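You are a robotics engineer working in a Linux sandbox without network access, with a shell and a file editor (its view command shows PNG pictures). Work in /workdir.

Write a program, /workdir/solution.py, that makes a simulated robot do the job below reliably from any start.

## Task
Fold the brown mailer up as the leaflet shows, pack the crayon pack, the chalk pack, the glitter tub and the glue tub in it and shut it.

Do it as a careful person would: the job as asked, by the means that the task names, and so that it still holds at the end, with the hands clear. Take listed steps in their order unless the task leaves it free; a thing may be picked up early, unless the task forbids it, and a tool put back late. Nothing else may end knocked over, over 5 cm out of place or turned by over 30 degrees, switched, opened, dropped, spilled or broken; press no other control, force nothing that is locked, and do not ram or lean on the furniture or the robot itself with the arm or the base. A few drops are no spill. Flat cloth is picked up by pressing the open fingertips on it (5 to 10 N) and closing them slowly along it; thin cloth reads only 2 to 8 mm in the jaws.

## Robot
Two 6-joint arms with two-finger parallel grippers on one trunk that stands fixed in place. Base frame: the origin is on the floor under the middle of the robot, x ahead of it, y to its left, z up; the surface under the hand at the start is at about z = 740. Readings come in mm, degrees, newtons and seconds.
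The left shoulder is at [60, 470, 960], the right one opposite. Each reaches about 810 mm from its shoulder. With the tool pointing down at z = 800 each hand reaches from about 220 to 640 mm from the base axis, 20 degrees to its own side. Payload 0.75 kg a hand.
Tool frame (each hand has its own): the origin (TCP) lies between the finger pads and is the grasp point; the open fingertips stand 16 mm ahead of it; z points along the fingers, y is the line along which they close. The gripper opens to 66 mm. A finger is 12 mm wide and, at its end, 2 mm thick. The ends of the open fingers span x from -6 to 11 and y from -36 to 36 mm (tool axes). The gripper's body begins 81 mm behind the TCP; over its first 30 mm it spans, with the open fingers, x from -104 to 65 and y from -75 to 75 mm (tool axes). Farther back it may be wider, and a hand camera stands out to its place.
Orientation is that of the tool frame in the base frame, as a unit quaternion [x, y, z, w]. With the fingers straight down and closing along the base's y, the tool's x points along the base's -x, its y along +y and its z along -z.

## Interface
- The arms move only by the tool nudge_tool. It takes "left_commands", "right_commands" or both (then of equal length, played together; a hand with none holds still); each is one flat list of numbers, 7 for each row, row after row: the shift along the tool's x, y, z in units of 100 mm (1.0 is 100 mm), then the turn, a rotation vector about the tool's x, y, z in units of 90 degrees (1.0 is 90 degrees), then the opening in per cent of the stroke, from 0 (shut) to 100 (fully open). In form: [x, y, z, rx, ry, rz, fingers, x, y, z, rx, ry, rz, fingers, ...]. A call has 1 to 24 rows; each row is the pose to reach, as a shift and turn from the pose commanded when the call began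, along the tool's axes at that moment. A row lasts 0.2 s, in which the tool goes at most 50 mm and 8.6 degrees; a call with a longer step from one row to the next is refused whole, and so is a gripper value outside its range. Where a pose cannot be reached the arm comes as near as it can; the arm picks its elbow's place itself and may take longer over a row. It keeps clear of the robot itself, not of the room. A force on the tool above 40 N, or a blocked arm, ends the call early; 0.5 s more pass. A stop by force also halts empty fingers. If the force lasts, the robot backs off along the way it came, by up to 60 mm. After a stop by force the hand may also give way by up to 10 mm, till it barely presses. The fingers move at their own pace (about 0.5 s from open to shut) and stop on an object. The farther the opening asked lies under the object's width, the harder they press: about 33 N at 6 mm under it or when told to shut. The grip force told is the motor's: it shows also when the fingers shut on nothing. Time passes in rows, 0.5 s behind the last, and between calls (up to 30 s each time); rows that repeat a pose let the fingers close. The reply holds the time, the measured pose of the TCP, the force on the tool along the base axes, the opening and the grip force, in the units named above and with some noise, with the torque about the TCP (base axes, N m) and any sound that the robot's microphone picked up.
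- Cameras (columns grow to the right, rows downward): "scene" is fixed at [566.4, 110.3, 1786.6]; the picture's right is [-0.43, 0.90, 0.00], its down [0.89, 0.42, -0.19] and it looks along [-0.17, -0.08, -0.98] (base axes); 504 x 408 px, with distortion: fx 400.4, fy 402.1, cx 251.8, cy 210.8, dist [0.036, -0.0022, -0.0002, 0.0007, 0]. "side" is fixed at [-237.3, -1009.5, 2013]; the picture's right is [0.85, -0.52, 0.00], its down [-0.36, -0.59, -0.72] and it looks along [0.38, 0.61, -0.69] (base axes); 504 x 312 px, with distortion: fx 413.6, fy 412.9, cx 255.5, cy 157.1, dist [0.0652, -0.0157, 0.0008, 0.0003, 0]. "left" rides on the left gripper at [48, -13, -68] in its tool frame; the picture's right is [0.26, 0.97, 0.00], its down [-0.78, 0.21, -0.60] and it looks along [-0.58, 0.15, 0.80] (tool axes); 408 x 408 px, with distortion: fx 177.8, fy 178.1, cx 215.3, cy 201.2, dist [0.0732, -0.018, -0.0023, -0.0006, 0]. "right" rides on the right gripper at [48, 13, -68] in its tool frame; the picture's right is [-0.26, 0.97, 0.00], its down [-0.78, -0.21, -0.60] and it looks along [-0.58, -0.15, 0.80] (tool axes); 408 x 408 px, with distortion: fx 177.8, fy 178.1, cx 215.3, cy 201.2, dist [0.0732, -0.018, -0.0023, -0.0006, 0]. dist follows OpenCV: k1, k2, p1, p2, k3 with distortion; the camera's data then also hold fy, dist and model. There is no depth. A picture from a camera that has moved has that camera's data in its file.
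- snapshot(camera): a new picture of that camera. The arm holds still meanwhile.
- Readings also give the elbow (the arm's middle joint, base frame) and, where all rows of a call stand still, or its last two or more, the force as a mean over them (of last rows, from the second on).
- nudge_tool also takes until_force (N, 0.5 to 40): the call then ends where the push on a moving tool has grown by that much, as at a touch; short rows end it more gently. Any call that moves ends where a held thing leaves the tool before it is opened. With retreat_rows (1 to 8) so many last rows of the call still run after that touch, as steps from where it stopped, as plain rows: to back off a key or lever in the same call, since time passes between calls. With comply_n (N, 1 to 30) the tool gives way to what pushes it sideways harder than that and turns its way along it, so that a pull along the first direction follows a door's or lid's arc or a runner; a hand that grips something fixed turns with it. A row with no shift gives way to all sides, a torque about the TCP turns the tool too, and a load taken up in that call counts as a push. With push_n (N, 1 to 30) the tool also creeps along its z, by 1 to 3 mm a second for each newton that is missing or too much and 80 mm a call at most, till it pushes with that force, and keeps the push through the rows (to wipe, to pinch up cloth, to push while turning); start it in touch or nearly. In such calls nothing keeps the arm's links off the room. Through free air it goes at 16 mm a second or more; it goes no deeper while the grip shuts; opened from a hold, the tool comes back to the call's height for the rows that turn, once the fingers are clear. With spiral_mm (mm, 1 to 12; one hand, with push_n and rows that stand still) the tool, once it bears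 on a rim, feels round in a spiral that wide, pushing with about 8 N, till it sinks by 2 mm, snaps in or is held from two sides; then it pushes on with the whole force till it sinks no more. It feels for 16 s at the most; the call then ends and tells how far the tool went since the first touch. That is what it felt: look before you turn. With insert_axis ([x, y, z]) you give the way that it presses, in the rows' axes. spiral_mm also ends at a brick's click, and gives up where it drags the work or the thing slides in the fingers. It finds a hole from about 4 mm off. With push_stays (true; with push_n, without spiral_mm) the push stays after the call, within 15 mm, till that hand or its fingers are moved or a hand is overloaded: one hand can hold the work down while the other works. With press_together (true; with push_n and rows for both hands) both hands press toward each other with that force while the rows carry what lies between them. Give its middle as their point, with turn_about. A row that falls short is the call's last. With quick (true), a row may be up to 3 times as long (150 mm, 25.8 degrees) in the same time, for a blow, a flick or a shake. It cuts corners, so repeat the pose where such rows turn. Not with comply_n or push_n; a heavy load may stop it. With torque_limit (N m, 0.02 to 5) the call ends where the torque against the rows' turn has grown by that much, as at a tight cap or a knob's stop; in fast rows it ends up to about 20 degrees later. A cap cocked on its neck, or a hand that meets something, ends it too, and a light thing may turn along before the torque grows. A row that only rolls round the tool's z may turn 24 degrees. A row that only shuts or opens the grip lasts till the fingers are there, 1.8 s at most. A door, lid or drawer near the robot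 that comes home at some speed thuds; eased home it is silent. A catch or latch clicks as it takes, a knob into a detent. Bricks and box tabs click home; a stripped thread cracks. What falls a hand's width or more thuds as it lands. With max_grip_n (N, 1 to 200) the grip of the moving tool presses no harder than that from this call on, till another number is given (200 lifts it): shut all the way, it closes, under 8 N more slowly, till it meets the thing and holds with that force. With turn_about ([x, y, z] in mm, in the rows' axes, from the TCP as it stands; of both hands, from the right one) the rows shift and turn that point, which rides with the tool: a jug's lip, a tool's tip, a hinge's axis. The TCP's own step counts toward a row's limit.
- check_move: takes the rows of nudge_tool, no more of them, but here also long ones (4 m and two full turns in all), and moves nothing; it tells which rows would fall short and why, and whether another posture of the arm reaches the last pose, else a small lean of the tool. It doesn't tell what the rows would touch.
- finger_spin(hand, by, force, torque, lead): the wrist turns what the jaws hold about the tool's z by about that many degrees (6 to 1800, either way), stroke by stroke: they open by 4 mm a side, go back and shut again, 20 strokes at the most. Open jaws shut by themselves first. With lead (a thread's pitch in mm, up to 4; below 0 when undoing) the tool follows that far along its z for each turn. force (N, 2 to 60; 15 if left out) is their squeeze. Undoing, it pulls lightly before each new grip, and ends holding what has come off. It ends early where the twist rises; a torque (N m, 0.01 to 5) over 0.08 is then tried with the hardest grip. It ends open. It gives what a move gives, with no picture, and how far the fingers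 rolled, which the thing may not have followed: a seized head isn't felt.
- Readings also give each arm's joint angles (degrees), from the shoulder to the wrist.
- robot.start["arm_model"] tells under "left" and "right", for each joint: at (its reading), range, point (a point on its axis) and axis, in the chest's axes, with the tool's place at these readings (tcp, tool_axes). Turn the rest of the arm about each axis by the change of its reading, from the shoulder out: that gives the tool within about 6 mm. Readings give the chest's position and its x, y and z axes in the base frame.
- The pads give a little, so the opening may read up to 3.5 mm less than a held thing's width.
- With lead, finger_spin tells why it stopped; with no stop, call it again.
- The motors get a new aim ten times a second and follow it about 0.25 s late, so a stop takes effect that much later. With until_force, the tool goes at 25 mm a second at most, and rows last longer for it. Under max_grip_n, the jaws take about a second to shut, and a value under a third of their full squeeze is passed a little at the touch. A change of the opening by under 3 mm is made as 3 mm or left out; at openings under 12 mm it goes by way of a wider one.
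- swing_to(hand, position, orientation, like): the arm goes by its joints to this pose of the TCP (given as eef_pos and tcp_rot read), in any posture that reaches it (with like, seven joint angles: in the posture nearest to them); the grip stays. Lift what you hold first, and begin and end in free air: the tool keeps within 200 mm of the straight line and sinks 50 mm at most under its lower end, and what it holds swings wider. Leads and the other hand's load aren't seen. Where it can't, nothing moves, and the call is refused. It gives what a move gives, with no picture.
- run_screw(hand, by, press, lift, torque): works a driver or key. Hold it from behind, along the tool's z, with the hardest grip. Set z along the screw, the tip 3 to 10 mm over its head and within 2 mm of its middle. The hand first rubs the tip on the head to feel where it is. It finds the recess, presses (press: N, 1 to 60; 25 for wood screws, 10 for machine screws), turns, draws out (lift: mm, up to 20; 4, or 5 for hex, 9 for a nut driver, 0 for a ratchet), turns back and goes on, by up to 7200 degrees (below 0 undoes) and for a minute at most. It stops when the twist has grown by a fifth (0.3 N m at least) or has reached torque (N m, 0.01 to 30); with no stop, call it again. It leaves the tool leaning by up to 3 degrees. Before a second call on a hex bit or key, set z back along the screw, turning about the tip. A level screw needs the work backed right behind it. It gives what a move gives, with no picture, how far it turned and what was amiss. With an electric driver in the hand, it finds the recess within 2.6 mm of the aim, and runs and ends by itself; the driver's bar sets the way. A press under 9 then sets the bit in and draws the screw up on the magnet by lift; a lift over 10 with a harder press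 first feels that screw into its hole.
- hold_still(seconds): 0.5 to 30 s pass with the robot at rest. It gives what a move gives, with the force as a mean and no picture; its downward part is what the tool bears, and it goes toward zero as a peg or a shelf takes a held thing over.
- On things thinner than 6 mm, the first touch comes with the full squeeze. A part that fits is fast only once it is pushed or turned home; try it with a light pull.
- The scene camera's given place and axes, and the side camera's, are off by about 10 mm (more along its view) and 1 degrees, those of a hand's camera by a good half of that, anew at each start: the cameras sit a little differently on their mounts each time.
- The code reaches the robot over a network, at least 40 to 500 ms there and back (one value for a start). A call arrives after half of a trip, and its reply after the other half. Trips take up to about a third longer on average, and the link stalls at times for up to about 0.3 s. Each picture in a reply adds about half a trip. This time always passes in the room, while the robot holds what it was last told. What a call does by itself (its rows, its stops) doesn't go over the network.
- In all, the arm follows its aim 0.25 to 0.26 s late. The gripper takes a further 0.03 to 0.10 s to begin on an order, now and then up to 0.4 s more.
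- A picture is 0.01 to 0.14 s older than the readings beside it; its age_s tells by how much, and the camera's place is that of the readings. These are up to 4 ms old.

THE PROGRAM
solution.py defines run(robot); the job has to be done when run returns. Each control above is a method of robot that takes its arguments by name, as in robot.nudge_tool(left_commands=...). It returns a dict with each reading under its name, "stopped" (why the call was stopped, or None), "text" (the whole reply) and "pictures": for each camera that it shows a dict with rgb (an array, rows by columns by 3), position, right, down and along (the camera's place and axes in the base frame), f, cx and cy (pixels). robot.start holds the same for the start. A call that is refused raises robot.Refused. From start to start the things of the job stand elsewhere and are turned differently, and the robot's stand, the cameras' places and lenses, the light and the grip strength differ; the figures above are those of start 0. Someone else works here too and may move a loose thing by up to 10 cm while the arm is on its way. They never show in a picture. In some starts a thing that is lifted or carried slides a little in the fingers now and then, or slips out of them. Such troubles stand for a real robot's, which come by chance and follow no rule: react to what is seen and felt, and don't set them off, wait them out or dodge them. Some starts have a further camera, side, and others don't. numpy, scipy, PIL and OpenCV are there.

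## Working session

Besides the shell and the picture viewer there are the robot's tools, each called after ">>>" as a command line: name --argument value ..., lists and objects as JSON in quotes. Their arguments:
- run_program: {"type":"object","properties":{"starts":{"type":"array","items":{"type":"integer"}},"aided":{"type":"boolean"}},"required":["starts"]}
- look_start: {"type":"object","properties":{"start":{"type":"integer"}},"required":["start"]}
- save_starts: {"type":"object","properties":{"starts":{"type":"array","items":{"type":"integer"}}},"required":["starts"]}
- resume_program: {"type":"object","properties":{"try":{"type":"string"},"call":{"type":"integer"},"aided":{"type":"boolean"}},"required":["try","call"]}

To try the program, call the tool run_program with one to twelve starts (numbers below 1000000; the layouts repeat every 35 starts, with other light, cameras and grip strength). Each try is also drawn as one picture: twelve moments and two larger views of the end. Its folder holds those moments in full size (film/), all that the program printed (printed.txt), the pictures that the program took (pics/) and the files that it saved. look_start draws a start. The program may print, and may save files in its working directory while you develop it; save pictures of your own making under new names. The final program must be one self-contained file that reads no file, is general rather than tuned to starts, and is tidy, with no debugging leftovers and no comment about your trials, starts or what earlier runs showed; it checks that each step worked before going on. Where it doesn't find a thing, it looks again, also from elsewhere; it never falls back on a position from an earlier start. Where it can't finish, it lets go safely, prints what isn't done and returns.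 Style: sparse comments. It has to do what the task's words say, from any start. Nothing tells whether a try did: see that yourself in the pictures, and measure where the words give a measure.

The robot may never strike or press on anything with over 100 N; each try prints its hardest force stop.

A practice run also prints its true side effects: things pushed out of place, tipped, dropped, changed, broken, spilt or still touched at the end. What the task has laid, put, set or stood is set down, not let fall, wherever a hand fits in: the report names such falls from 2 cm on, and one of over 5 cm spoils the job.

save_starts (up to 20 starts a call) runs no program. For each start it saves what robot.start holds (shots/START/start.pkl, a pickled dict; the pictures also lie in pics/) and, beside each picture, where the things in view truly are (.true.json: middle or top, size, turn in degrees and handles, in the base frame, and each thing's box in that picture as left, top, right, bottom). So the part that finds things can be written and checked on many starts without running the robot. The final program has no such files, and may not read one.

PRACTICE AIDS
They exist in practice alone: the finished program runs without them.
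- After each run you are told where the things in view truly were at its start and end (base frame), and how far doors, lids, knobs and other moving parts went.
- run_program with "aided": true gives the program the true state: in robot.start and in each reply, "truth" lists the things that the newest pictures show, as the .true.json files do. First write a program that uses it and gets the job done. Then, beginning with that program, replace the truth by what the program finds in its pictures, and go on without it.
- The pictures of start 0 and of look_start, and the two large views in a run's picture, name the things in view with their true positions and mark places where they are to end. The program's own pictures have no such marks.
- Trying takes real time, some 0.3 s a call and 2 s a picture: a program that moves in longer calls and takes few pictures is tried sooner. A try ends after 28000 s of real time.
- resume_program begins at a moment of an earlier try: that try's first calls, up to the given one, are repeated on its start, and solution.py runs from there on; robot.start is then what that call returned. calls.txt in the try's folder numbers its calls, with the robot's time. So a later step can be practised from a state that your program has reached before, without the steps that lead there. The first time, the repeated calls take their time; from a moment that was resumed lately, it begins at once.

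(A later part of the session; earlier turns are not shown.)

```bash
cd /workdir && ls && wc -l src/*.py
```

```text
dq.py
exp.py
geo.py
lay.py
lay2.py
lib0.py
mk.sh
mont.py
old
ov.py
pics
rect.py
runs
shots
solution.py
src
start0
t1.py
t2.py
tmp
view.py
  346 src/core.py
  125 src/dev.py
  236 src/prim.py
  351 src/see.py
   97 src/task.py
 1155 total
```

```bash
cd /workdir && cat src/core.py
```

```text
"""Fold a roll-end mailer, pack four things from the tray into it and shut it.

Lengths are in mm and angles in degrees. The mailer's frame has u to its right,
v from its front wall toward the lid and w up.
"""
from itertools import product

import cv2
import numpy as np
from scipy.ndimage import map_coordinates
from scipy.spatial.transform import Rotation

TABLE = 740.0
OPEN = 66.0
UP = np.array([0.0, 0.0, 1.0])
DOWN = np.diag([-1.0, 1.0, -1.0])
UPPER_ARM, FOREARM, HAND = 305.9, 300.0, 199.7
JOINT_LOW = np.array([-170, -100, 8, -170, 6, -171])
JOINT_HIGH = np.array([170, 68.5, 174, 170, 124, 171])
FRICTION_LAG = np.array([0.1, 0.62, 0.4, 0.1, 0.1, 0.1])
JOINT_STIFFNESS = np.array([69, 265, 260, 60, 115, 60.0])
NO_LOAD = np.zeros(3)


def block(*spans):
    steps = [np.linspace(a, b, int((b - a) / 24) + 2) for a, b in spans]
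    return np.stack(np.meshgrid(*steps), -1).reshape(-1, 3)


BODY = np.vstack([block((-28, 28), (-75, 75), (-110, -78)), block((28, 68), (-25, 25), (-95, -68)),
                  block((-125, -28), (-22, 22), (-150, -97)), block((-35, 35), (-30, 30), (-230, -110))])
FINGER = np.array([(x, y, 16 - h) for h in range(0, 75, 12) for x in (-0.7 - 0.365 * h, 9.3 + 0.2 * h)
                   for y in (0.1 * h, np.interp(h, (0, 36, 56, 76), (2.3, 18, 25, 28)))])


class Failed(Exception):
    pass


# ---------------------------------------------------------------- geometry

def unit(v):
    v = np.asarray(v, float)
    return v / np.linalg.norm(v)


def sin(a):
    return np.sin(np.radians(a))


def cos(a):
    return np.cos(np.radians(a))


def heading(v):
    return np.degrees(np.arctan2(v[1], v[0]))


def wrap(a, period=360):
    return (a + period / 2) % period - period / 2


def spin(vector):
    return cv2.Rodrigues(np.radians(np.asarray(vector, float)))[0]


def rot(axis, angle):
    return spin(unit(axis) * angle)


def turn_between(a, b):
    return Rotation.from_matrix(b @ a.T).as_rotvec(degrees=True)


def tool_axes(along, closing):
    z = unit(along)
    x = unit(np.cross(closing, z))
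    return np.column_stack([x, np.cross(z, x), z])


def fingertip(side=0, width=0.0):
    """The end of one finger's pad (side +-1), or the point between both, in the tool frame."""
    return np.array([4.3, side * width / 2, 16.0])


def hand_points(poses, width):
    finger = FINGER + [0, width / 2, 0]
    points = np.vstack([BODY, finger, finger * [1, -1, 1]])
    return np.vstack([p + points @ axes.T for p, axes, *_ in poses])


def put(local, point, axes):
    """The tool pose that brings a point of the tool frame to a point of the room."""
    return np.asarray(point, float) - axes @ local, axes


# ---------------------------------------------------------------- arms

class Arm:
    """One arm. Poses are true ones: the calibration and the joints' lag are allowed for here."""

    def __init__(self, name, reply):
        self.name = name
        self.sign = -1 if name == "left" else 1
        self.shoulder = np.array([60.0, -470.0 * self.sign, 960.0])
        self.cal = np.zeros(12)
        self.mount = np.zeros(6)
        self.lag = np.column_stack([FRICTION_LAG, np.zeros(6)])
        self.lag_cov = np.array([np.diag([0.25 * b, 0.3]) ** 2 for b in FRICTION_LAG])
        self.drag = np.zeros(6)
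        self.opening = OPEN
        self.read(reply)
        self.restart()

    def read(self, reply):
        get = lambda key: np.array(reply[f"{self.name}_{key}"], float)
        self.q = get("joint angles")[[0, 1, 3, 4, 5, 6]]
        self.reading = get("eef_pos"), Rotation.from_quat(get("tcp_rot")).as_matrix()
        self.force = get("wrist_force")
        self.width = float(get("grip_width"))
        self.squeeze = float(get("grip_force"))

    def restart(self):
        self.sent, self.aim, self.load = self.reading, self.pose, NO_LOAD
        self.drag[:] = 0
        self.lag[:, 1] = 0
        self.lag_cov[:, 1, 1] += 0.25

    @property
    def pose(self):
        return self.correct(self.q, *self.reading, self.cal)

    def tip(self, side=0):
        p, axes = self.pose
        return p + axes @ fingertip(side, self.width)

    def forward(self, q):
        out = np.array([cos(q[0]), self.sign * sin(q[0]), 0])
        upper = out * sin(q[1] + 11.3) + UP * cos(q[1] + 11.3)
        fore = out * sin(q[1] + q[2]) + UP * cos(q[1] + q[2])
        pitch = spin(self.sign * fore * q[3]) @ [-out[1], out[0], 0]
        z = spin(pitch * q[4]) @ fore
        y = spin(self.sign * z * q[5]) @ pitch
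        return self.shoulder + UPPER_ARM * upper + FOREARM * fore + HAND * z, tool_axes(z, y)

    def inverse(self, p, axes):
        z = axes[:, 2]
        d = p - HAND * z - self.shoulder
        span = np.linalg.norm(d)
        if not 60 < span < 603:
            return None
        corner = lambda a, b: np.degrees(np.arccos((a * a + span * span - b * b) / (2 * a * span)))
        swept = lambda a, b, about: np.degrees(np.arctan2(np.cross(a, b) @ about, a @ b))
        out = unit([d[0], d[1], 0])
        slope = np.degrees(np.arccos(d[2] / span))
        upper, lower = slope - corner(UPPER_ARM, FOREARM) - 11.3, slope + corner(FOREARM, UPPER_ARM)
        fore = out * sin(lower) + UP * cos(lower)
        pitch = unit(np.cross(fore, z))
        return np.array([self.sign * heading(d), upper, lower - upper,
                         swept(np.cross(UP, out), pitch, self.sign * fore), swept(fore, z, pitch),
                         swept(pitch, axes[:, 1], self.sign * z)])

    def correct(self, q, p, axes, cal):
        """Where a frame on the hand truly is, given where the motors read it."""
        (p0, a0), (p1, a1), base = self.forward(q), self.forward(q + cal[:6]), spin(cal[9:])
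        change = a1 @ a0.T
        return self.shoulder + cal[6:9] + base @ (p1 + change @ (p - p0) - self.shoulder), base @ change @ axes

    def solve(self, p, axes, margin=0):
        base = spin(-self.cal[9:])
        q = self.inverse(self.shoulder + base @ (p - self.shoulder - self.cal[6:9]), base @ axes)
        if q is None:
            return None
        q -= self.cal[:6]
        return q if np.all((q > JOINT_LOW + margin) & (q < JOINT_HIGH - margin)) else None

    def room(self, poses):
        """How far the worst of these poses is from a joint's limit or the robot's plate; below 0 it won't do."""
        worst = np.inf
        for p, axes, *_ in poses:
            q = self.solve(p, axes)
            if q is None:
                return -1
            body = p + BODY @ axes.T
            plate = np.maximum(body[:, 0] - 186, body[:, 2] - 842).min()
            worst = min(worst, (q - JOINT_LOW).min(), (JOINT_HIGH - q).min(), plate)
        return worst

    def loaded(self, p, axes, load, margin=-1.5):
        """The joints' aim that holds a pose while the fingertips push with a force."""
        q = self.solve(p, axes, margin)
        if q is None or not load.any():
            return q
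        tips = np.array([a + b @ fingertip() for a, b in map(self.forward, q + np.vstack([np.zeros(6), 0.01 * np.eye(6)]))])
        levers = (tips[1:] - tips[0]) / 1000 / np.radians(0.01)
        return q + np.degrees(levers @ load / JOINT_STIFFNESS)

    def commands(self, rows):
        """The poses to command, each led by the joints' friction lag, so that the hand follows the rows."""
        last, drag, out = self.loaded(*self.aim, self.load, -5), self.drag, []
        for p, axes, opening, load in rows:
            q = self.loaded(p, axes, load)
            if q is None:
                raise Failed(f"the {self.name} hand cannot reach {np.round(p)}")
            if last is not None:
                drag = np.clip(drag + (q - last) / 0.15, -1, 1)
            last = q
            out.append((*self.forward(q + self.lag[:, 0] * drag - self.lag[:, 1]), opening, drag))
        return out

    def learn_lag(self, travel):
        sent, reached = self.inverse(*self.sent), self.inverse(*self.reading)
        if sent is None or reached is None or np.abs(reached - sent).max() > 3:
            return
        for j, error in enumerate(reached - sent):
            cov, h = self.lag_cov[j], np.array([-self.drag[j], 1.0])
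            cov[1, 1] += (0.05 + min(0.3, 0.0015 * travel)) ** 2
            gain = cov @ h / (h @ cov @ h + 0.1 ** 2)
            self.lag[j] += gain * (error - h @ self.lag[j])
            cov -= np.outer(gain, h @ cov)

    def polar(self, p, axes):
        d = p - HAND * axes[:, 2] - self.shoulder
        local = rot(UP, -heading(d)) @ axes
        across = np.cross(-UP, local[:, 2])
        size = max(np.linalg.norm(across), 1e-9)
        lean = across / size * np.degrees(np.arctan2(size, -local[2, 2]))
        twist = heading((spin(-lean) @ local @ DOWN)[:, 0])
        return np.array([heading(d), np.hypot(d[0], d[1]), p[2], lean[0], lean[1], twist])

    def unpolar(self, c):
        axes = rot(UP, c[0]) @ spin([c[3], c[4], 0]) @ rot(UP, c[5]) @ DOWN
        rise, radius = c[2] - HAND * axes[2, 2] - self.shoulder[2], c[1]
        while True:
            p = self.shoulder + rot(UP, c[0]) @ [radius, 0, rise] + HAND * axes[:, 2]
            if radius < c[1] - 60 or self.solve(p, axes) is not None:
                return p, axes
            radius -= 3

    def route(self, goal, height=0, opening=None, start=None):
        """Waypoints up to a height, round the shoulder and down to the goal."""
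        start, end = self.polar(*(start or self.aim)), self.polar(*goal[:2])
        above = [np.r_[c[:2], max(c[2], height), c[3:]] for c in (start, end)]
        way = []
        for a, b in ((start, above[0]), above, (above[1], end)):
            shift = np.linalg.norm(self.unpolar(b)[0] - self.unpolar(a)[0])
            swing = abs(b[0] + b[5] - a[0] - a[5]) + np.linalg.norm(b[3:5] - a[3:5])
            n = int(np.ceil(max(shift / 36, swing / 7) - 0.01))
            way += [(*self.unpolar(a + (b - a) * i / n), opening, NO_LOAD) for i in range(1, n + 1)]
        return way[:-1] + [(*goal[:2], opening, NO_LOAD)]


def subdivide(start, way, step, turn):
    """Rows along waypoints (position, axes[, opening[, load]]); what is left out or None stays as it was."""
    p, axes, opening, load = start
    rows = []
    for waypoint in way:
        p1, axes1, opening1, load1 = (*waypoint, None, None)[:4]
        opening, load1 = opening if opening1 is None else opening1, load if load1 is None else load1
        swing = turn_between(axes, axes1)
        n = max(1, int(np.ceil(max(np.linalg.norm(p1 - p) / step, np.linalg.norm(swing) / turn,
                                   np.linalg.norm(load1 - load) / 5))))
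        rows += [(p + (p1 - p) * t, spin(swing * t) @ axes, opening, load + (load1 - load) * t)
                 for t in np.arange(1, n + 1) / n]
        p, axes, load = p1, axes1, load1
    return rows


class Rig:
    def __init__(self, robot):
        self.robot = robot
        self.left, self.right = Arm("left", robot.start), Arm("right", robot.start)
        self.arms = self.left, self.right

    def nudge(self, **arguments):
        reply = self.robot.nudge_tool(**arguments)
        for arm in self.arms:
            arm.read(reply)
        return reply

    def anchor(self, arm):
        """Nudges are relative to the last command: make that a known pose again. Needs free air."""
        p, axes = arm.sent
        q = arm.q
        reply = self.robot.swing_to(hand=arm.name, position=p.tolist(), like=[*q[:2], 0.0, *q[2:]],
                                    orientation=Rotation.from_matrix(axes).as_quat().tolist())
        arm.read(reply)

    def snapshot(self, camera):
        return self.robot.snapshot(camera=camera)["pictures"][camera]

    def move(self, ways, step=42, turn=8, hold=1, free=False, **options):
        """Play waypoints for one arm or both. Returns False on a force stop."""
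        rows = {arm: subdivide((*arm.aim, arm.opening, arm.load), way, step, turn) for arm, way in ways.items()}
        orders = {arm: self.within_limits(arm, rows[arm]) for arm in rows}
        count = max(map(len, orders.values())) + hold
        for order in orders.values():
            order += order[-1:] * (count - len(order))
        origin = {arm: arm.aim[0] for arm in rows}
        size = int(np.ceil(count / np.ceil(count / 24)))
        for first in range(0, count, size):
            batch = {arm: order[first:first + size] for arm, order in orders.items()}
            reply = self.nudge(**{f"{arm.name}_commands": self.encode(arm, batch[arm]) for arm in batch}, **options)
            for arm, order in batch.items():
                arm.sent, arm.opening, arm.drag, arm.aim, arm.load = order[-1][:2], *order[-1][2:]
            if reply["stopped"] or "approached as far as" in reply["text"]:
                for arm in batch:
                    arm.restart()
                return False
        if free:
            for arm in rows:
                arm.learn_lag(np.linalg.norm(arm.aim[0] - origin[arm]))
        return True

    @staticmethod
    def within_limits(arm, rows):
        last, out = (*arm.sent, arm.opening, NO_LOAD), []
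        for row, (p, axes, opening, drag) in zip(rows, arm.commands(rows)):
            out += [(*piece[:3], drag, row[:2], row[3]) for piece in subdivide(last, [(p, axes, opening)], 49, 8.5)]
            last = p, axes, opening, NO_LOAD
        return out

    @staticmethod
    def encode(arm, order):
        p0, axes0 = arm.sent
        return [float(x) for p, axes, opening, *_ in order
                for x in (*axes0.T @ (p - p0) / 100, *axes0.T @ turn_between(axes0, axes) / 90, 100 * opening / OPEN)]

    def travel(self, goals, height=0, opening=None):
        ways = {arm: arm.route(goal, height, opening) for arm, goal in goals.items()}
        if not self.move(ways, hold=3, free=True):
            raise Failed("a hand was stopped on its way")

    def settle(self, arm, tolerance=0.8, tries=3):
        goal = arm.aim
        for _ in range(tries):
            if np.linalg.norm(arm.pose[0] - goal[0]) < tolerance:
                break
            arm.aim = arm.pose
            self.move({arm: [goal]}, hold=2, free=True)

    def shift(self, arm, by, opening=None, **options):
        return self.move({arm: [(arm.aim[0] + by, arm.aim[1], opening)]}, **options)

    def grip(self, arm, opening, rows=4, **options):
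        return self.move({arm: [(*arm.aim, opening)]}, hold=rows, **options)
```

```bash
cd /workdir && cat src/prim.py && cat src/dev.py && cat exp.py
```

```text
class Section:
    """The upright plane across a crease. Angles rise from the table outside the crease and go on over it."""

    def __init__(self, box, u, v, out, flip=None, lean=0):
        self.origin, self.out, self.lean = box(u, v, HALF_THICK), box.axes @ [*out, 0], lean
        self.flip = flip or (1 if np.cross(self.out, UP) @ (self.origin - [60, 470, 0]) < 0 else -1)

    def way(self, angle):
        return self.out * cos(angle) + UP * sin(angle)

    def at(self, *links):
        return self.origin + sum(length * self.way(angle) for length, angle in zip(links[::2], links[1::2]))

    def push(self, down, inward=0):
        return -down * UP - inward * self.out

    def hand(self, point, angle, width=0, finger=0, load=NO_LOAD):
        """The hand pointing back along an angle, with its inner (+1) or outer (-1) fingertip at a point."""
        axes = tool_axes(-self.way(angle), self.way(angle + 90) * self.flip) @ spin([0, self.lean, 0])
        point = point + 4 * sin(abs(self.lean)) * self.way(angle)
        return (*put(fingertip(finger * self.flip, width), point, axes), width, load)


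def slot_pose(m, s, lean, w):
    along = -UP * cos(lean) - m.u * sin(lean)
    axes = tool_axes(along, m.v)
    if axes[2, 0] > 0: axes = tool_axes(along, -m.v)
    return put(np.array([8.0, 0, 16.5]), m(95 * s, 0, w), axes)


def carry(job, A, x, y, yaw):
    b = job.box
    places = lambda b: [Mailer(b.x + (x - b.x) * t, b.y + (y - b.y) * t, b.yaw + (yaw - b.yaw) * t, b.angles) for t in np.linspace(0, 1, 7)]
    room, s, lean = max((A.room([slot_pose(m, s, lean, 2) for m in places(b)]), s, lean) for s in (1, -1) for lean in (20, -20))
    job.travel({A: slot_pose(b, s, lean, 70)}, TABLE + 130, OPEN)
    print('carry', room, s, lean, job.refit(job.look(A))[::2]); b = job.box
    job.move({A: [slot_pose(b, s, lean, 8)]}, step=14, hold=2, free=True); job.settle(A)
    job.move({A: [(*slot_pose(b, s, lean, 0.5), OPEN, -4 * UP)]}, step=3, hold=1)
    job.grip(A, 20, rows=2, max_grip_n=12); w0 = A.width
    job.move({A: [(*slot_pose(m, s, lean, 0), None, -6 * UP) for m in places(b)]}, step=20, turn=6, hold=2); w = A.width
    job.grip(A, 46, rows=2, max_grip_n=200); job.move({A: [(A.aim[0] + UP * 70, A.aim[1], None, NO_LOAD)]})
    sync(job, 'left', 'scene', tag='carried w %.1f %.1f' % (w0, w))
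    if abs(wrap(job.box.yaw - yaw)) > 6: carry(job, A, x, y, yaw)


def prise(job, A, where, length, grip, tilt, gap=2.5, flip=None, look=True):
    s = Section(job.box, *where, flip)
    inside = 66 - gap - length
    hand = lambda d, w, t, width, load=NO_LOAD: s.hand(s.at(-d, 0, w, 90), 88.1 + t, width, 1, load)
    job.travel({A: hand(inside, 70, 0, 66)[:2]}, TABLE + 110, OPEN)
    if look: print(job.refit(job.look(A))[::2])
    s = Section(job.box, *where, flip)
    down = min(29, 3 + 1.9 * grip)
    load = s.push(down, 0.23 * down)
    job.move({A: [hand(inside, 7, 0, 66)]}, step=14, hold=2, free=True); job.settle(A)
    job.move({A: [hand(inside, 1.5, 0, 66), hand(inside, 1.5, 0, 66, s.push(down, 0.1 * down))]}, step=3, hold=1)
    target = 66 - gap - 10 - tilt / 8
    job.grip(A, target, rows=6, max_grip_n=grip)
    w = A.width
    inside = -(A.tip(s.flip) - s.origin) @ s.out
    show(job, A, 'closed %.1f' % inside, s.flip)
    job.move({A: [(*hand(inside, 1.5, t, w)[:2], target, load) for t in np.linspace(0, tilt, 8)]}, step=20, turn=8, hold=0); show(job, A, 'tilt', s.flip)
    truth(job, A.name)
    wide = min(OPEN, A.width + 7)
    p, axes = hand(inside, 1.5, tilt - 8, wide)[:2]
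    job.move({A: [(p, axes, wide, s.push(down / 2)), (p, axes, wide, NO_LOAD), (p - 25 * axes[:, 2], axes), hand(inside + 10, 70, 15, wide)]}, step=14, turn=7, hold=1, max_grip_n=200)


def clasp(job, A, s, grip=20, down=12):
    """Close the upright hand on a flap that stands a little off the table, which stands it up between the fingers."""
    hand = lambda w, width, load=NO_LOAD: s.hand(s.at(-2, 0, w, 90), 88 if width > 20 else 90, width, 1, load)
    job.travel({A: hand(45, 66)[:2]}, 0, OPEN)
    job.move({A: [hand(7, 66)]}, step=14, hold=2, free=True); job.settle(A)
    job.move({A: [hand(1.5, 66), hand(1.5, 66, s.push(down))]}, step=3, hold=0)
    job.move({A: [hand(1.5, w, s.push(down)) for w in (62, 58, 54, 48, 42, 36, 30, 24, 18, 13)]}, hold=0, max_grip_n=grip); show(job, A, 'closing', s.flip); truth(job, A.name)
    job.move({A: [(*hand(1.5, 3)[:2], 0, s.push(down))]}, hold=3, max_grip_n=200); show(job, A, 'clasped', s.flip); truth(job, A.name)


def scoop(job, A, s, angle, length):
    depth = length * sin(angle) - 3.5
    low = lambda d, w: s.hand(s.at(length * cos(angle) - d, 0, w, 90), 44, 30, -1)
    job.go(A, low(-14, 12), 30); job.settle(A)
    job.move({A: [low(-6, 0.5), low(depth, 0.5)]}, step=6, hold=1)
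    r = length - 1.4 * depth - 2
    job.move({A: [(*s.hand(s.at(r, angle + 8), 44, 12)[:2], 12), s.hand(s.at(r, 40), 44, 0)]}, step=3, hold=3, max_grip_n=200)
    return r


def swing(s, r, a0, a1, stiffness):
    way = []
    for a in np.linspace(a0, a1, int(abs(a1 - a0) / 7) + 2):
        down = stiffness * np.interp(a, (40, 65, 90, 180), (0.2, 0.35, 1, 1))
        way.append(s.hand(s.at(r, a), a + 3, 0, 0, s.push(down, 0.28 * down)))
    return way


def kept_clear(m):
    """The mailer, moved out from the robot's stand if it would touch it."""
    axes, origins = m.frames()
    near = min((o + corner @ a[:, :2].T)[:, 0].min() for a, o, (corner, *_) in zip(axes, origins, SIDES))
    return m.moved(max(0, 126 - near))


def haul(job, A, x, y, yaw, lift=2):
    b = job.box
    p, axes = b.local(A.aim[0]), b.axes.T @ A.aim[1]
    n = int(abs(yaw - b.yaw) / 8) + 3
    places = [kept_clear(b.moved((x - b.x) * t, (y - b.y) * t, (yaw - b.yaw) * t)) for t in np.arange(1, n + 1) / n]
    way = [(m(*p) + lift * UP, m.axes @ axes, None, NO_LOAD) for m in places]
    job.move({A: [(A.aim[0] + lift * UP, A.aim[1], None, NO_LOAD)] + way + [(places[-1](*p), way[-1][1])]}, step=25, turn=7, hold=2)
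    job.box = places[-1]


def fork(job, A, s, angle, r, top=62, width=36):
    job.go(A, s.hand(s.at(top + 22, angle), angle + 3, width), width)
    job.move({A: [s.hand(s.at(r, angle), angle + 3, width)]}, step=22, hold=2, free=True)
    job.grip(A, 0, rows=3, max_grip_n=200)


def unfork(job, A, back=75, width=30):
    p, axes = A.aim
    job.move({A: [(p, axes, width, NO_LOAD)] * 3 + [(p - back * axes[:, 2], axes)]}, step=25, hold=0)


def pin_pose(m, side, u, v, w, lean=42):
    axes = tool_axes(-UP * cos(lean) - side * m.u * sin(lean), m.v)
    if axes[2, 0] > 0:
        axes = axes @ spin([0, 0, 180])
    return put(np.array([9.3, 0, 16]), m(side * u, v, w), axes)


def pin(job, A, side, u, v, w=3, force=14, width=60):
    job.go(A, pin_pose(job.box, side, u, v, w + 30), width)
    job.move({A: [pin_pose(job.box, side, u, v, w + 6)]}, step=14, hold=2, free=True); job.settle(A, 1.5)
    job.move({A: [pin_pose(job.box, side, u, v, w - 1), (*pin_pose(job.box, side, u, v, w - 1), None, -force * UP)]}, step=3, hold=1)


def unpin(job, A):
    p, axes = A.aim
    job.move({A: [(p, axes, None, NO_LOAD), (p + 15 * UP, axes), (p + 15 * UP - 130 * axes[:, 2], axes)]}, step=30, hold=0)


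def ear_way(m, side, end, flip, swivel=0, most=140, r=38, h=25):
    """The shut fingers' way in behind an ear and round its crease; end is -1 at the front wall and 1 at the back."""
    s, wall = Section(m, side * 103.3, 0, (side * cos(swivel), sin(swivel)), flip), m.angles["front" if end < 0 else "back"]
    up, inward = end * m.v * cos(wall) + UP * sin(wall), UP * cos(wall) - end * m.v * sin(wall)
    way = lambda a: side * m.u * cos(a) + inward * sin(a)
    spot = lambda a, off=6.5: m(100 * side, 61.5 * end, HALF_THICK) + r * way(a) + h * up - off * way(a + 90)
    hand = lambda point, a: s.hand(point, np.interp(a, (0, 60, 140), (38, 42, 42)), 0)
    behind = spot(0, 26)
    return ([hand(behind + 50 * s.way(38), 0), hand(behind, 0)], [hand(spot(a), a) for a in np.linspace(0, most, 12)],
            [hand(spot(a), a) for a in np.linspace(most - 15, 75, 4)] + [hand(spot(75) + 60 * s.way(42), 75)])


def roll_spot(s, outer, inner, r, off=0):
    return s.at(63, outer, 6.8, outer + inner / 10, r, outer + inner, off, outer + inner - 90)


def raise_way(s, r):
    pose = lambda a, b: s.hand(roll_spot(s, a, b, r), a + b + 3, 0)
    return ([pose(0, b) for b in (95, 105)] + [pose(a, np.interp(a, (0, 25, 50, 85), (112, 102, 86, 57))) for a in np.linspace(0, 85, 11)],
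            [pose(a, np.interp(a, (45, 85), (82, 57))) for a in np.linspace(77, 45, 5)])


def lid_way(box, r, flip):
    s = Section(box, 0, 61.5, (0, 1), flip)
    pose = lambda a, h, n=0: s.hand(s.at(183, a, r, h, -1.5 if n else 0, 90), h + 3, 0, 0, s.push(n))
    up = [pose(a, np.interp(a, (0, 60, 98), (80, 84, 96))) for a in range(7, 92, 7)] + [pose(98, 96, 8)]
    over = [pose(a, np.interp(a, (98, 152), (96, 138)), np.interp(a, (98, 120, 150), (8, 5, 3))) for a in range(104, 153, 6)]
    back = [pose(a, np.interp(a, (80, 152), (90, 138))) for a in range(144, 79, -8)]
    return up, over, back


def places_between(b, x, y, yaw):
    n = int(abs(yaw - b.yaw) / 8) + 3
    return [kept_clear(b.moved((x - b.x) * t, (y - b.y) * t, (yaw - b.yaw) * t)) for t in np.arange(n + 1) / n]


def tow(job, A, x, y, yaw, r=36):
    """Move the mailer by its front wall."""
    b, wall = job.box, job.box.angles["front"]
    section = lambda m, flip, lean: Section(m, 0, -61.5, (0, -1), flip, lean)
    held = lambda s: s.hand(s.at(r, 88), 89)
    def merit(flip, lean):
        s = section(b, flip, lean)
        return min(20, A.room([s.hand(s.at(84, wall), 85)] + [held(section(m, flip, lean)) for m in places_between(b, x, y, yaw)])) - abs(lean) / 10
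    room, flip, lean = max((merit(flip, lean), flip, lean) for flip in (1, -1) for lean in (0, 15, -15, 30, -30))
    print('tow', room, flip, lean)
    s = section(b, flip, lean)
    job.go(A, s.hand(s.at(88, wall), 85, 50), 50)
    job.move({A: [s.hand(s.at(r + 2, wall), 85, 50)]}, step=22, hold=1, free=True)
    job.move({A: [(*held(s)[:2], 0)]}, step=4, hold=3, max_grip_n=200)
    haul(job, A, x, y, yaw)
    unfork(job, A, 60, 44)


def press_way(s, r, start, end, tilts):
    """The shut fingers' way that folds a raised panel flat from outside, and lets it come back."""
    hand = lambda a, off=4: s.hand(s.at(r, a, off, a - 90), np.interp(a, *tilts), 0)
    p, axes = hand(start, 24)[:2]
    back = [hand(a) for a in np.arange(end - 10, 74, -12)] + [hand(72, 12)]
    return ([(p - 40 * axes[:, 2], axes), hand(start, 24)] + [hand(a) for a in np.linspace(start, end, 14)],
            back + [(back[-1][0] - 50 * back[-1][1][:, 2], back[-1][1])])


def press(job, A, where, r, start, end, tilts, flips=(1, -1), leans=(0, 20, -20, 35, -35)):
    ways = {(flip, lean): press_way(Section(job.box, *where, flip, lean), r, start, end, tilts) for flip in flips for lean in leans}
    room, key = max((min(15, A.room(sum(way, []))) - abs(key[1]) / 10, key) for key, way in ways.items())
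    print('press', room, key)
    down, back = ways[key]
    return down, back


def corner_way(s, reach=38):
    """The fingers across the rolled wall's corner: one holds the outer wall up, the other turns the inner wall down."""
    def hand(outer, inner):
        low = s.at(32, outer, 2, outer - 90)
        high = s.at(63, outer, 6.8, outer + np.interp(inner, (130, 180), (5, 80)), reach, outer + inner, 2, outer + inner - 90)
        across = high - low
        return s.hand(low, np.degrees(np.arctan2(-across @ s.out, across[2])), min(OPEN, np.linalg.norm(across)), -1)
    rise = [s.hand(s.at(32, a, off, a - 90), 40, OPEN, -1) for a, off in ((38, 8), (45, 2), (60, 2), (75, 2), (87, 2))]
    p, axes = rise[0][:2]
    return [(p - 70 * axes[:, 2], axes)] + rise, [hand(87, b) for b in range(90, 181, 10)]


def right_wall(job, A, side, end, flip):
    """Push a wall in past upright, so that it comes to rest as steep as it will."""
    m = job.box
    s = Section(m, side * 103.3, 0, (side * cos(20), end * sin(20)), flip)
    wall = Section(m, side * 82, end * 61.5, (0, end))
    hand = lambda a, off: s.hand(wall.at(40, a, off, a - 90), 42, 0)
    start = hand(m.angles["front" if end < 0 else "back"], 24)
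    job.go(A, (start[0] - 45 * start[1][:, 2], start[1]), 0)
    job.move({A: [start, hand(80, 7), hand(104, 7), hand(85, 7), hand(70, 16), (start[0] - 45 * start[1][:, 2], start[1])]}, step=12, hold=0)


# ================================================================ DEV
import pickle, glob, os, time, traceback
np.set_printoptions(precision=1, suppress=True, linewidth=170)
SHORT = lambda k: ''.join(w[0] for w in k[13:].split())


class Spy:
    def __init__(s, robot):
        s.robot, s.start, s.Refused, s.n, s.last = robot, robot.start, robot.Refused, 0, robot.start
        s.truth = {t['name']: t for t in robot.start.get('truth', [])}
        s.fresh = set(s.truth); s.log = []

    def __getattr__(s, name):
        def call(**kw):
            r = getattr(s.robot, name)(**kw)
            s.n += 1
            if 'left_eef_pos' in r: s.last = r
            if name == 'snapshot':
                s.truth.update({t['name']: t for t in r.get('truth', [])}); s.fresh |= {t['name'] for t in r.get('truth', [])}
            else: s.fresh = set()
            if r.get('stopped'): print('STOP', s.n, r['stopped'][:110])
            for line in r['text'].split('\n'):
                if not line.startswith(('clock', 'left_', 'right_', 'chest', 'left joints', 'right joints', 'taken', 'stopped in', 'stops so far', 'every row')):
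                    print('  TXT', s.n, line[:200])
            return r
        return call


def freeze(x):
    if isinstance(x, Mailer): return ('Mailer', x.x, x.y, x.yaw, x.angles, x.z)
    return x


def thaw(x):
    if isinstance(x, tuple) and len(x) and isinstance(x[0], str) and x[0] == 'Mailer': return Mailer(*x[1:])
    return x


def ckpt(job, tag):
    """Call right after a nudge (snapshots in between are fine)."""
    spy = job.robot
    job.nudge(left_commands=[0] * 6 + [float(job.left.opening * 100 / OPEN)])
    st = dict(job={k: freeze(v) for k, v in vars(job).items() if k not in ('robot', 'left', 'right', 'arms')},
              arms=[dict(vars(a)) for a in job.arms], n=spy.n, tag=tag, start=spy.start if spy.n0 == 0 else spy.first, truth=spy.truth)
    pickle.dump(st, open('ck_%09.2f_%d.pkl' % (spy.last['clock'], sum(spy.last['left_eef_pos'])), 'wb'))
    print('CKPT', tag, 'call', spy.n, 't %.0f' % spy.last['clock'])


def restore(robot):
    spy = Spy(robot); spy.n0 = 0
    job = Job(spy)
    if robot.start['clock'] < 1: return job, None
    near = lambda f: abs(float(os.path.basename(f).split('_')[1]) - robot.start['clock'])
    files = [f for f in sorted(glob.glob('/workdir/runs/*/ck_*.pkl'))[::-1] if near(f) < 3]
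    sts = [pickle.load(open(f, 'rb')) for f in files]
    gap = lambda st: sum(np.abs(d['reading'][0] - a.reading[0]).sum() for d, a in zip(st['arms'], job.arms))
    st = min(sts, key=gap)
    print('resumed', st['tag'], 'gap %.1f' % gap(st))
    vars(job).update({k: thaw(v) for k, v in st['job'].items()})
    for a, d in zip(job.arms, st['arms']):
        vars(a).update(d); a.read(robot.start)
        if 'load' not in d: a.opening *= 0.66
    spy.n = spy.n0 = st['n']; spy.first = spy.start = st['start']; spy.truth = {**st['truth'], **spy.truth}
    return job, st['tag']


def truth(job, *cams, tag=''):
    spy = job.robot
    for c in cams or ('scene',): job.look(getattr(job, c, None))
    if not spy.truth: return
    t = spy.truth['brown mailer']
    print(spy.n, tag, ' '.join(SHORT(k) + '=%.0f' % v['now'] for k, v in spy.truth.items() if k in spy.fresh and 'now' in v and abs(v['now']) > 0.5),
          '|', t['centre'], t['yaw'], t['tilt'])


def sync(job, *cams, tag=''):
    truth(job, *cams, tag=tag)
    T = job.robot.truth; t = T['brown mailer']
    angles = dict(job.box.angles)
    for k in NAMES[1:]:
        side, n = ('', k) if isinstance(k, str) else ('right ' if k[1] > 0 else 'left ', k[0])
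        full = 'brown mailer ' + side + {'front': 'front wall', 'back': 'back wall', 'tuck': 'tuck flap', 'outer': 'outer wall', 'top': 'wall top', 'inner': 'inner wall', 'wing': 'lid wing'}.get(n, n)
        if full in job.robot.fresh: angles[k] = T[full]['now']
    angles['floor'] = t['tilt']
    off = getattr(job, 'off', (2, 2, 0.3))
    job.box = Mailer(t['centre'][0] + off[0], t['centre'][1] + off[1], t['yaw'] + off[2], angles)


def show(job, arm, tag='', side=0):
    p, axes = arm.pose
    print(job.robot.n, tag, arm.name[0], 'tip', job.box.local(arm.tip(side)), 'err', (p - arm.aim[0]) @ job.box.axes, 'f', arm.force @ job.box.axes, 'w', arm.width)


LOG = []
_look = Job.look
def logged_look(job, arm=None):
    view = _look(job, arm)
    spy = job.robot
    LOG.append(dict(n=spy.n, cam=arm.name if arm else 'scene', picture=view.picture, pose=view.pose, box=freeze(job.box),
                    truth={k: spy.truth[k] for k in spy.fresh}, arms=[(a.pose, a.width) for a in job.arms]))
    return view
Job.look = logged_look


MOVES = []
_move = Rig.move
def logged_move(job, ways, **kw):
    ok = _move(job, ways, **kw)
    r = job.robot.last
    for a in ways:
        MOVES.append(dict(n=job.robot.n, arm=a.name, ok=ok, sent=a.sent, reading=a.reading, q=a.q, f=a.force, t=r[a.name + '_wrist_torque'], aim=a.aim, pose=a.pose))
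    if not ok: raise Failed('force stop')
    return ok
Rig.move = logged_move


def run(robot):
    job, tag = restore(robot)
    try:
        experiment(job, tag)
    except Exception:
        print(traceback.format_exc()[-900:])
    pickle.dump(LOG, open('log.pkl', 'wb')); pickle.dump(MOVES, open('moves.pkl', 'wb'))
def experiment(job, tag):
    L, R = job.arms
    job.anchor(L); job.anchor(R)
    s = Section(job.box, -103.3, -30, (-1, 0), -1, -10)
    rise, shut = corner_way(s); print(L.room(rise + shut))
    job.go(L, rise[0], OPEN)
    for part in (rise[1:], shut[:2], shut[2:4], shut[4:6], shut[6:7], shut[7:8], shut[8:9], shut[9:]):
        job.move({L: part}, step=8, hold=3, max_grip_n=15); show(job, L, '%.0f' % L.squeeze, s.flip); truth(job, 'left', 'scene')
    ckpt(job, 'pinched')
    job.grip(L, 0, max_grip_n=200); show(job, L, '%.0f' % L.squeeze); truth(job, 'left', 'scene')
    unfork(job, L, 70, 40)
    sync(job, 'left', 'scene', tag='set'); ckpt(job, 'rolled')
```

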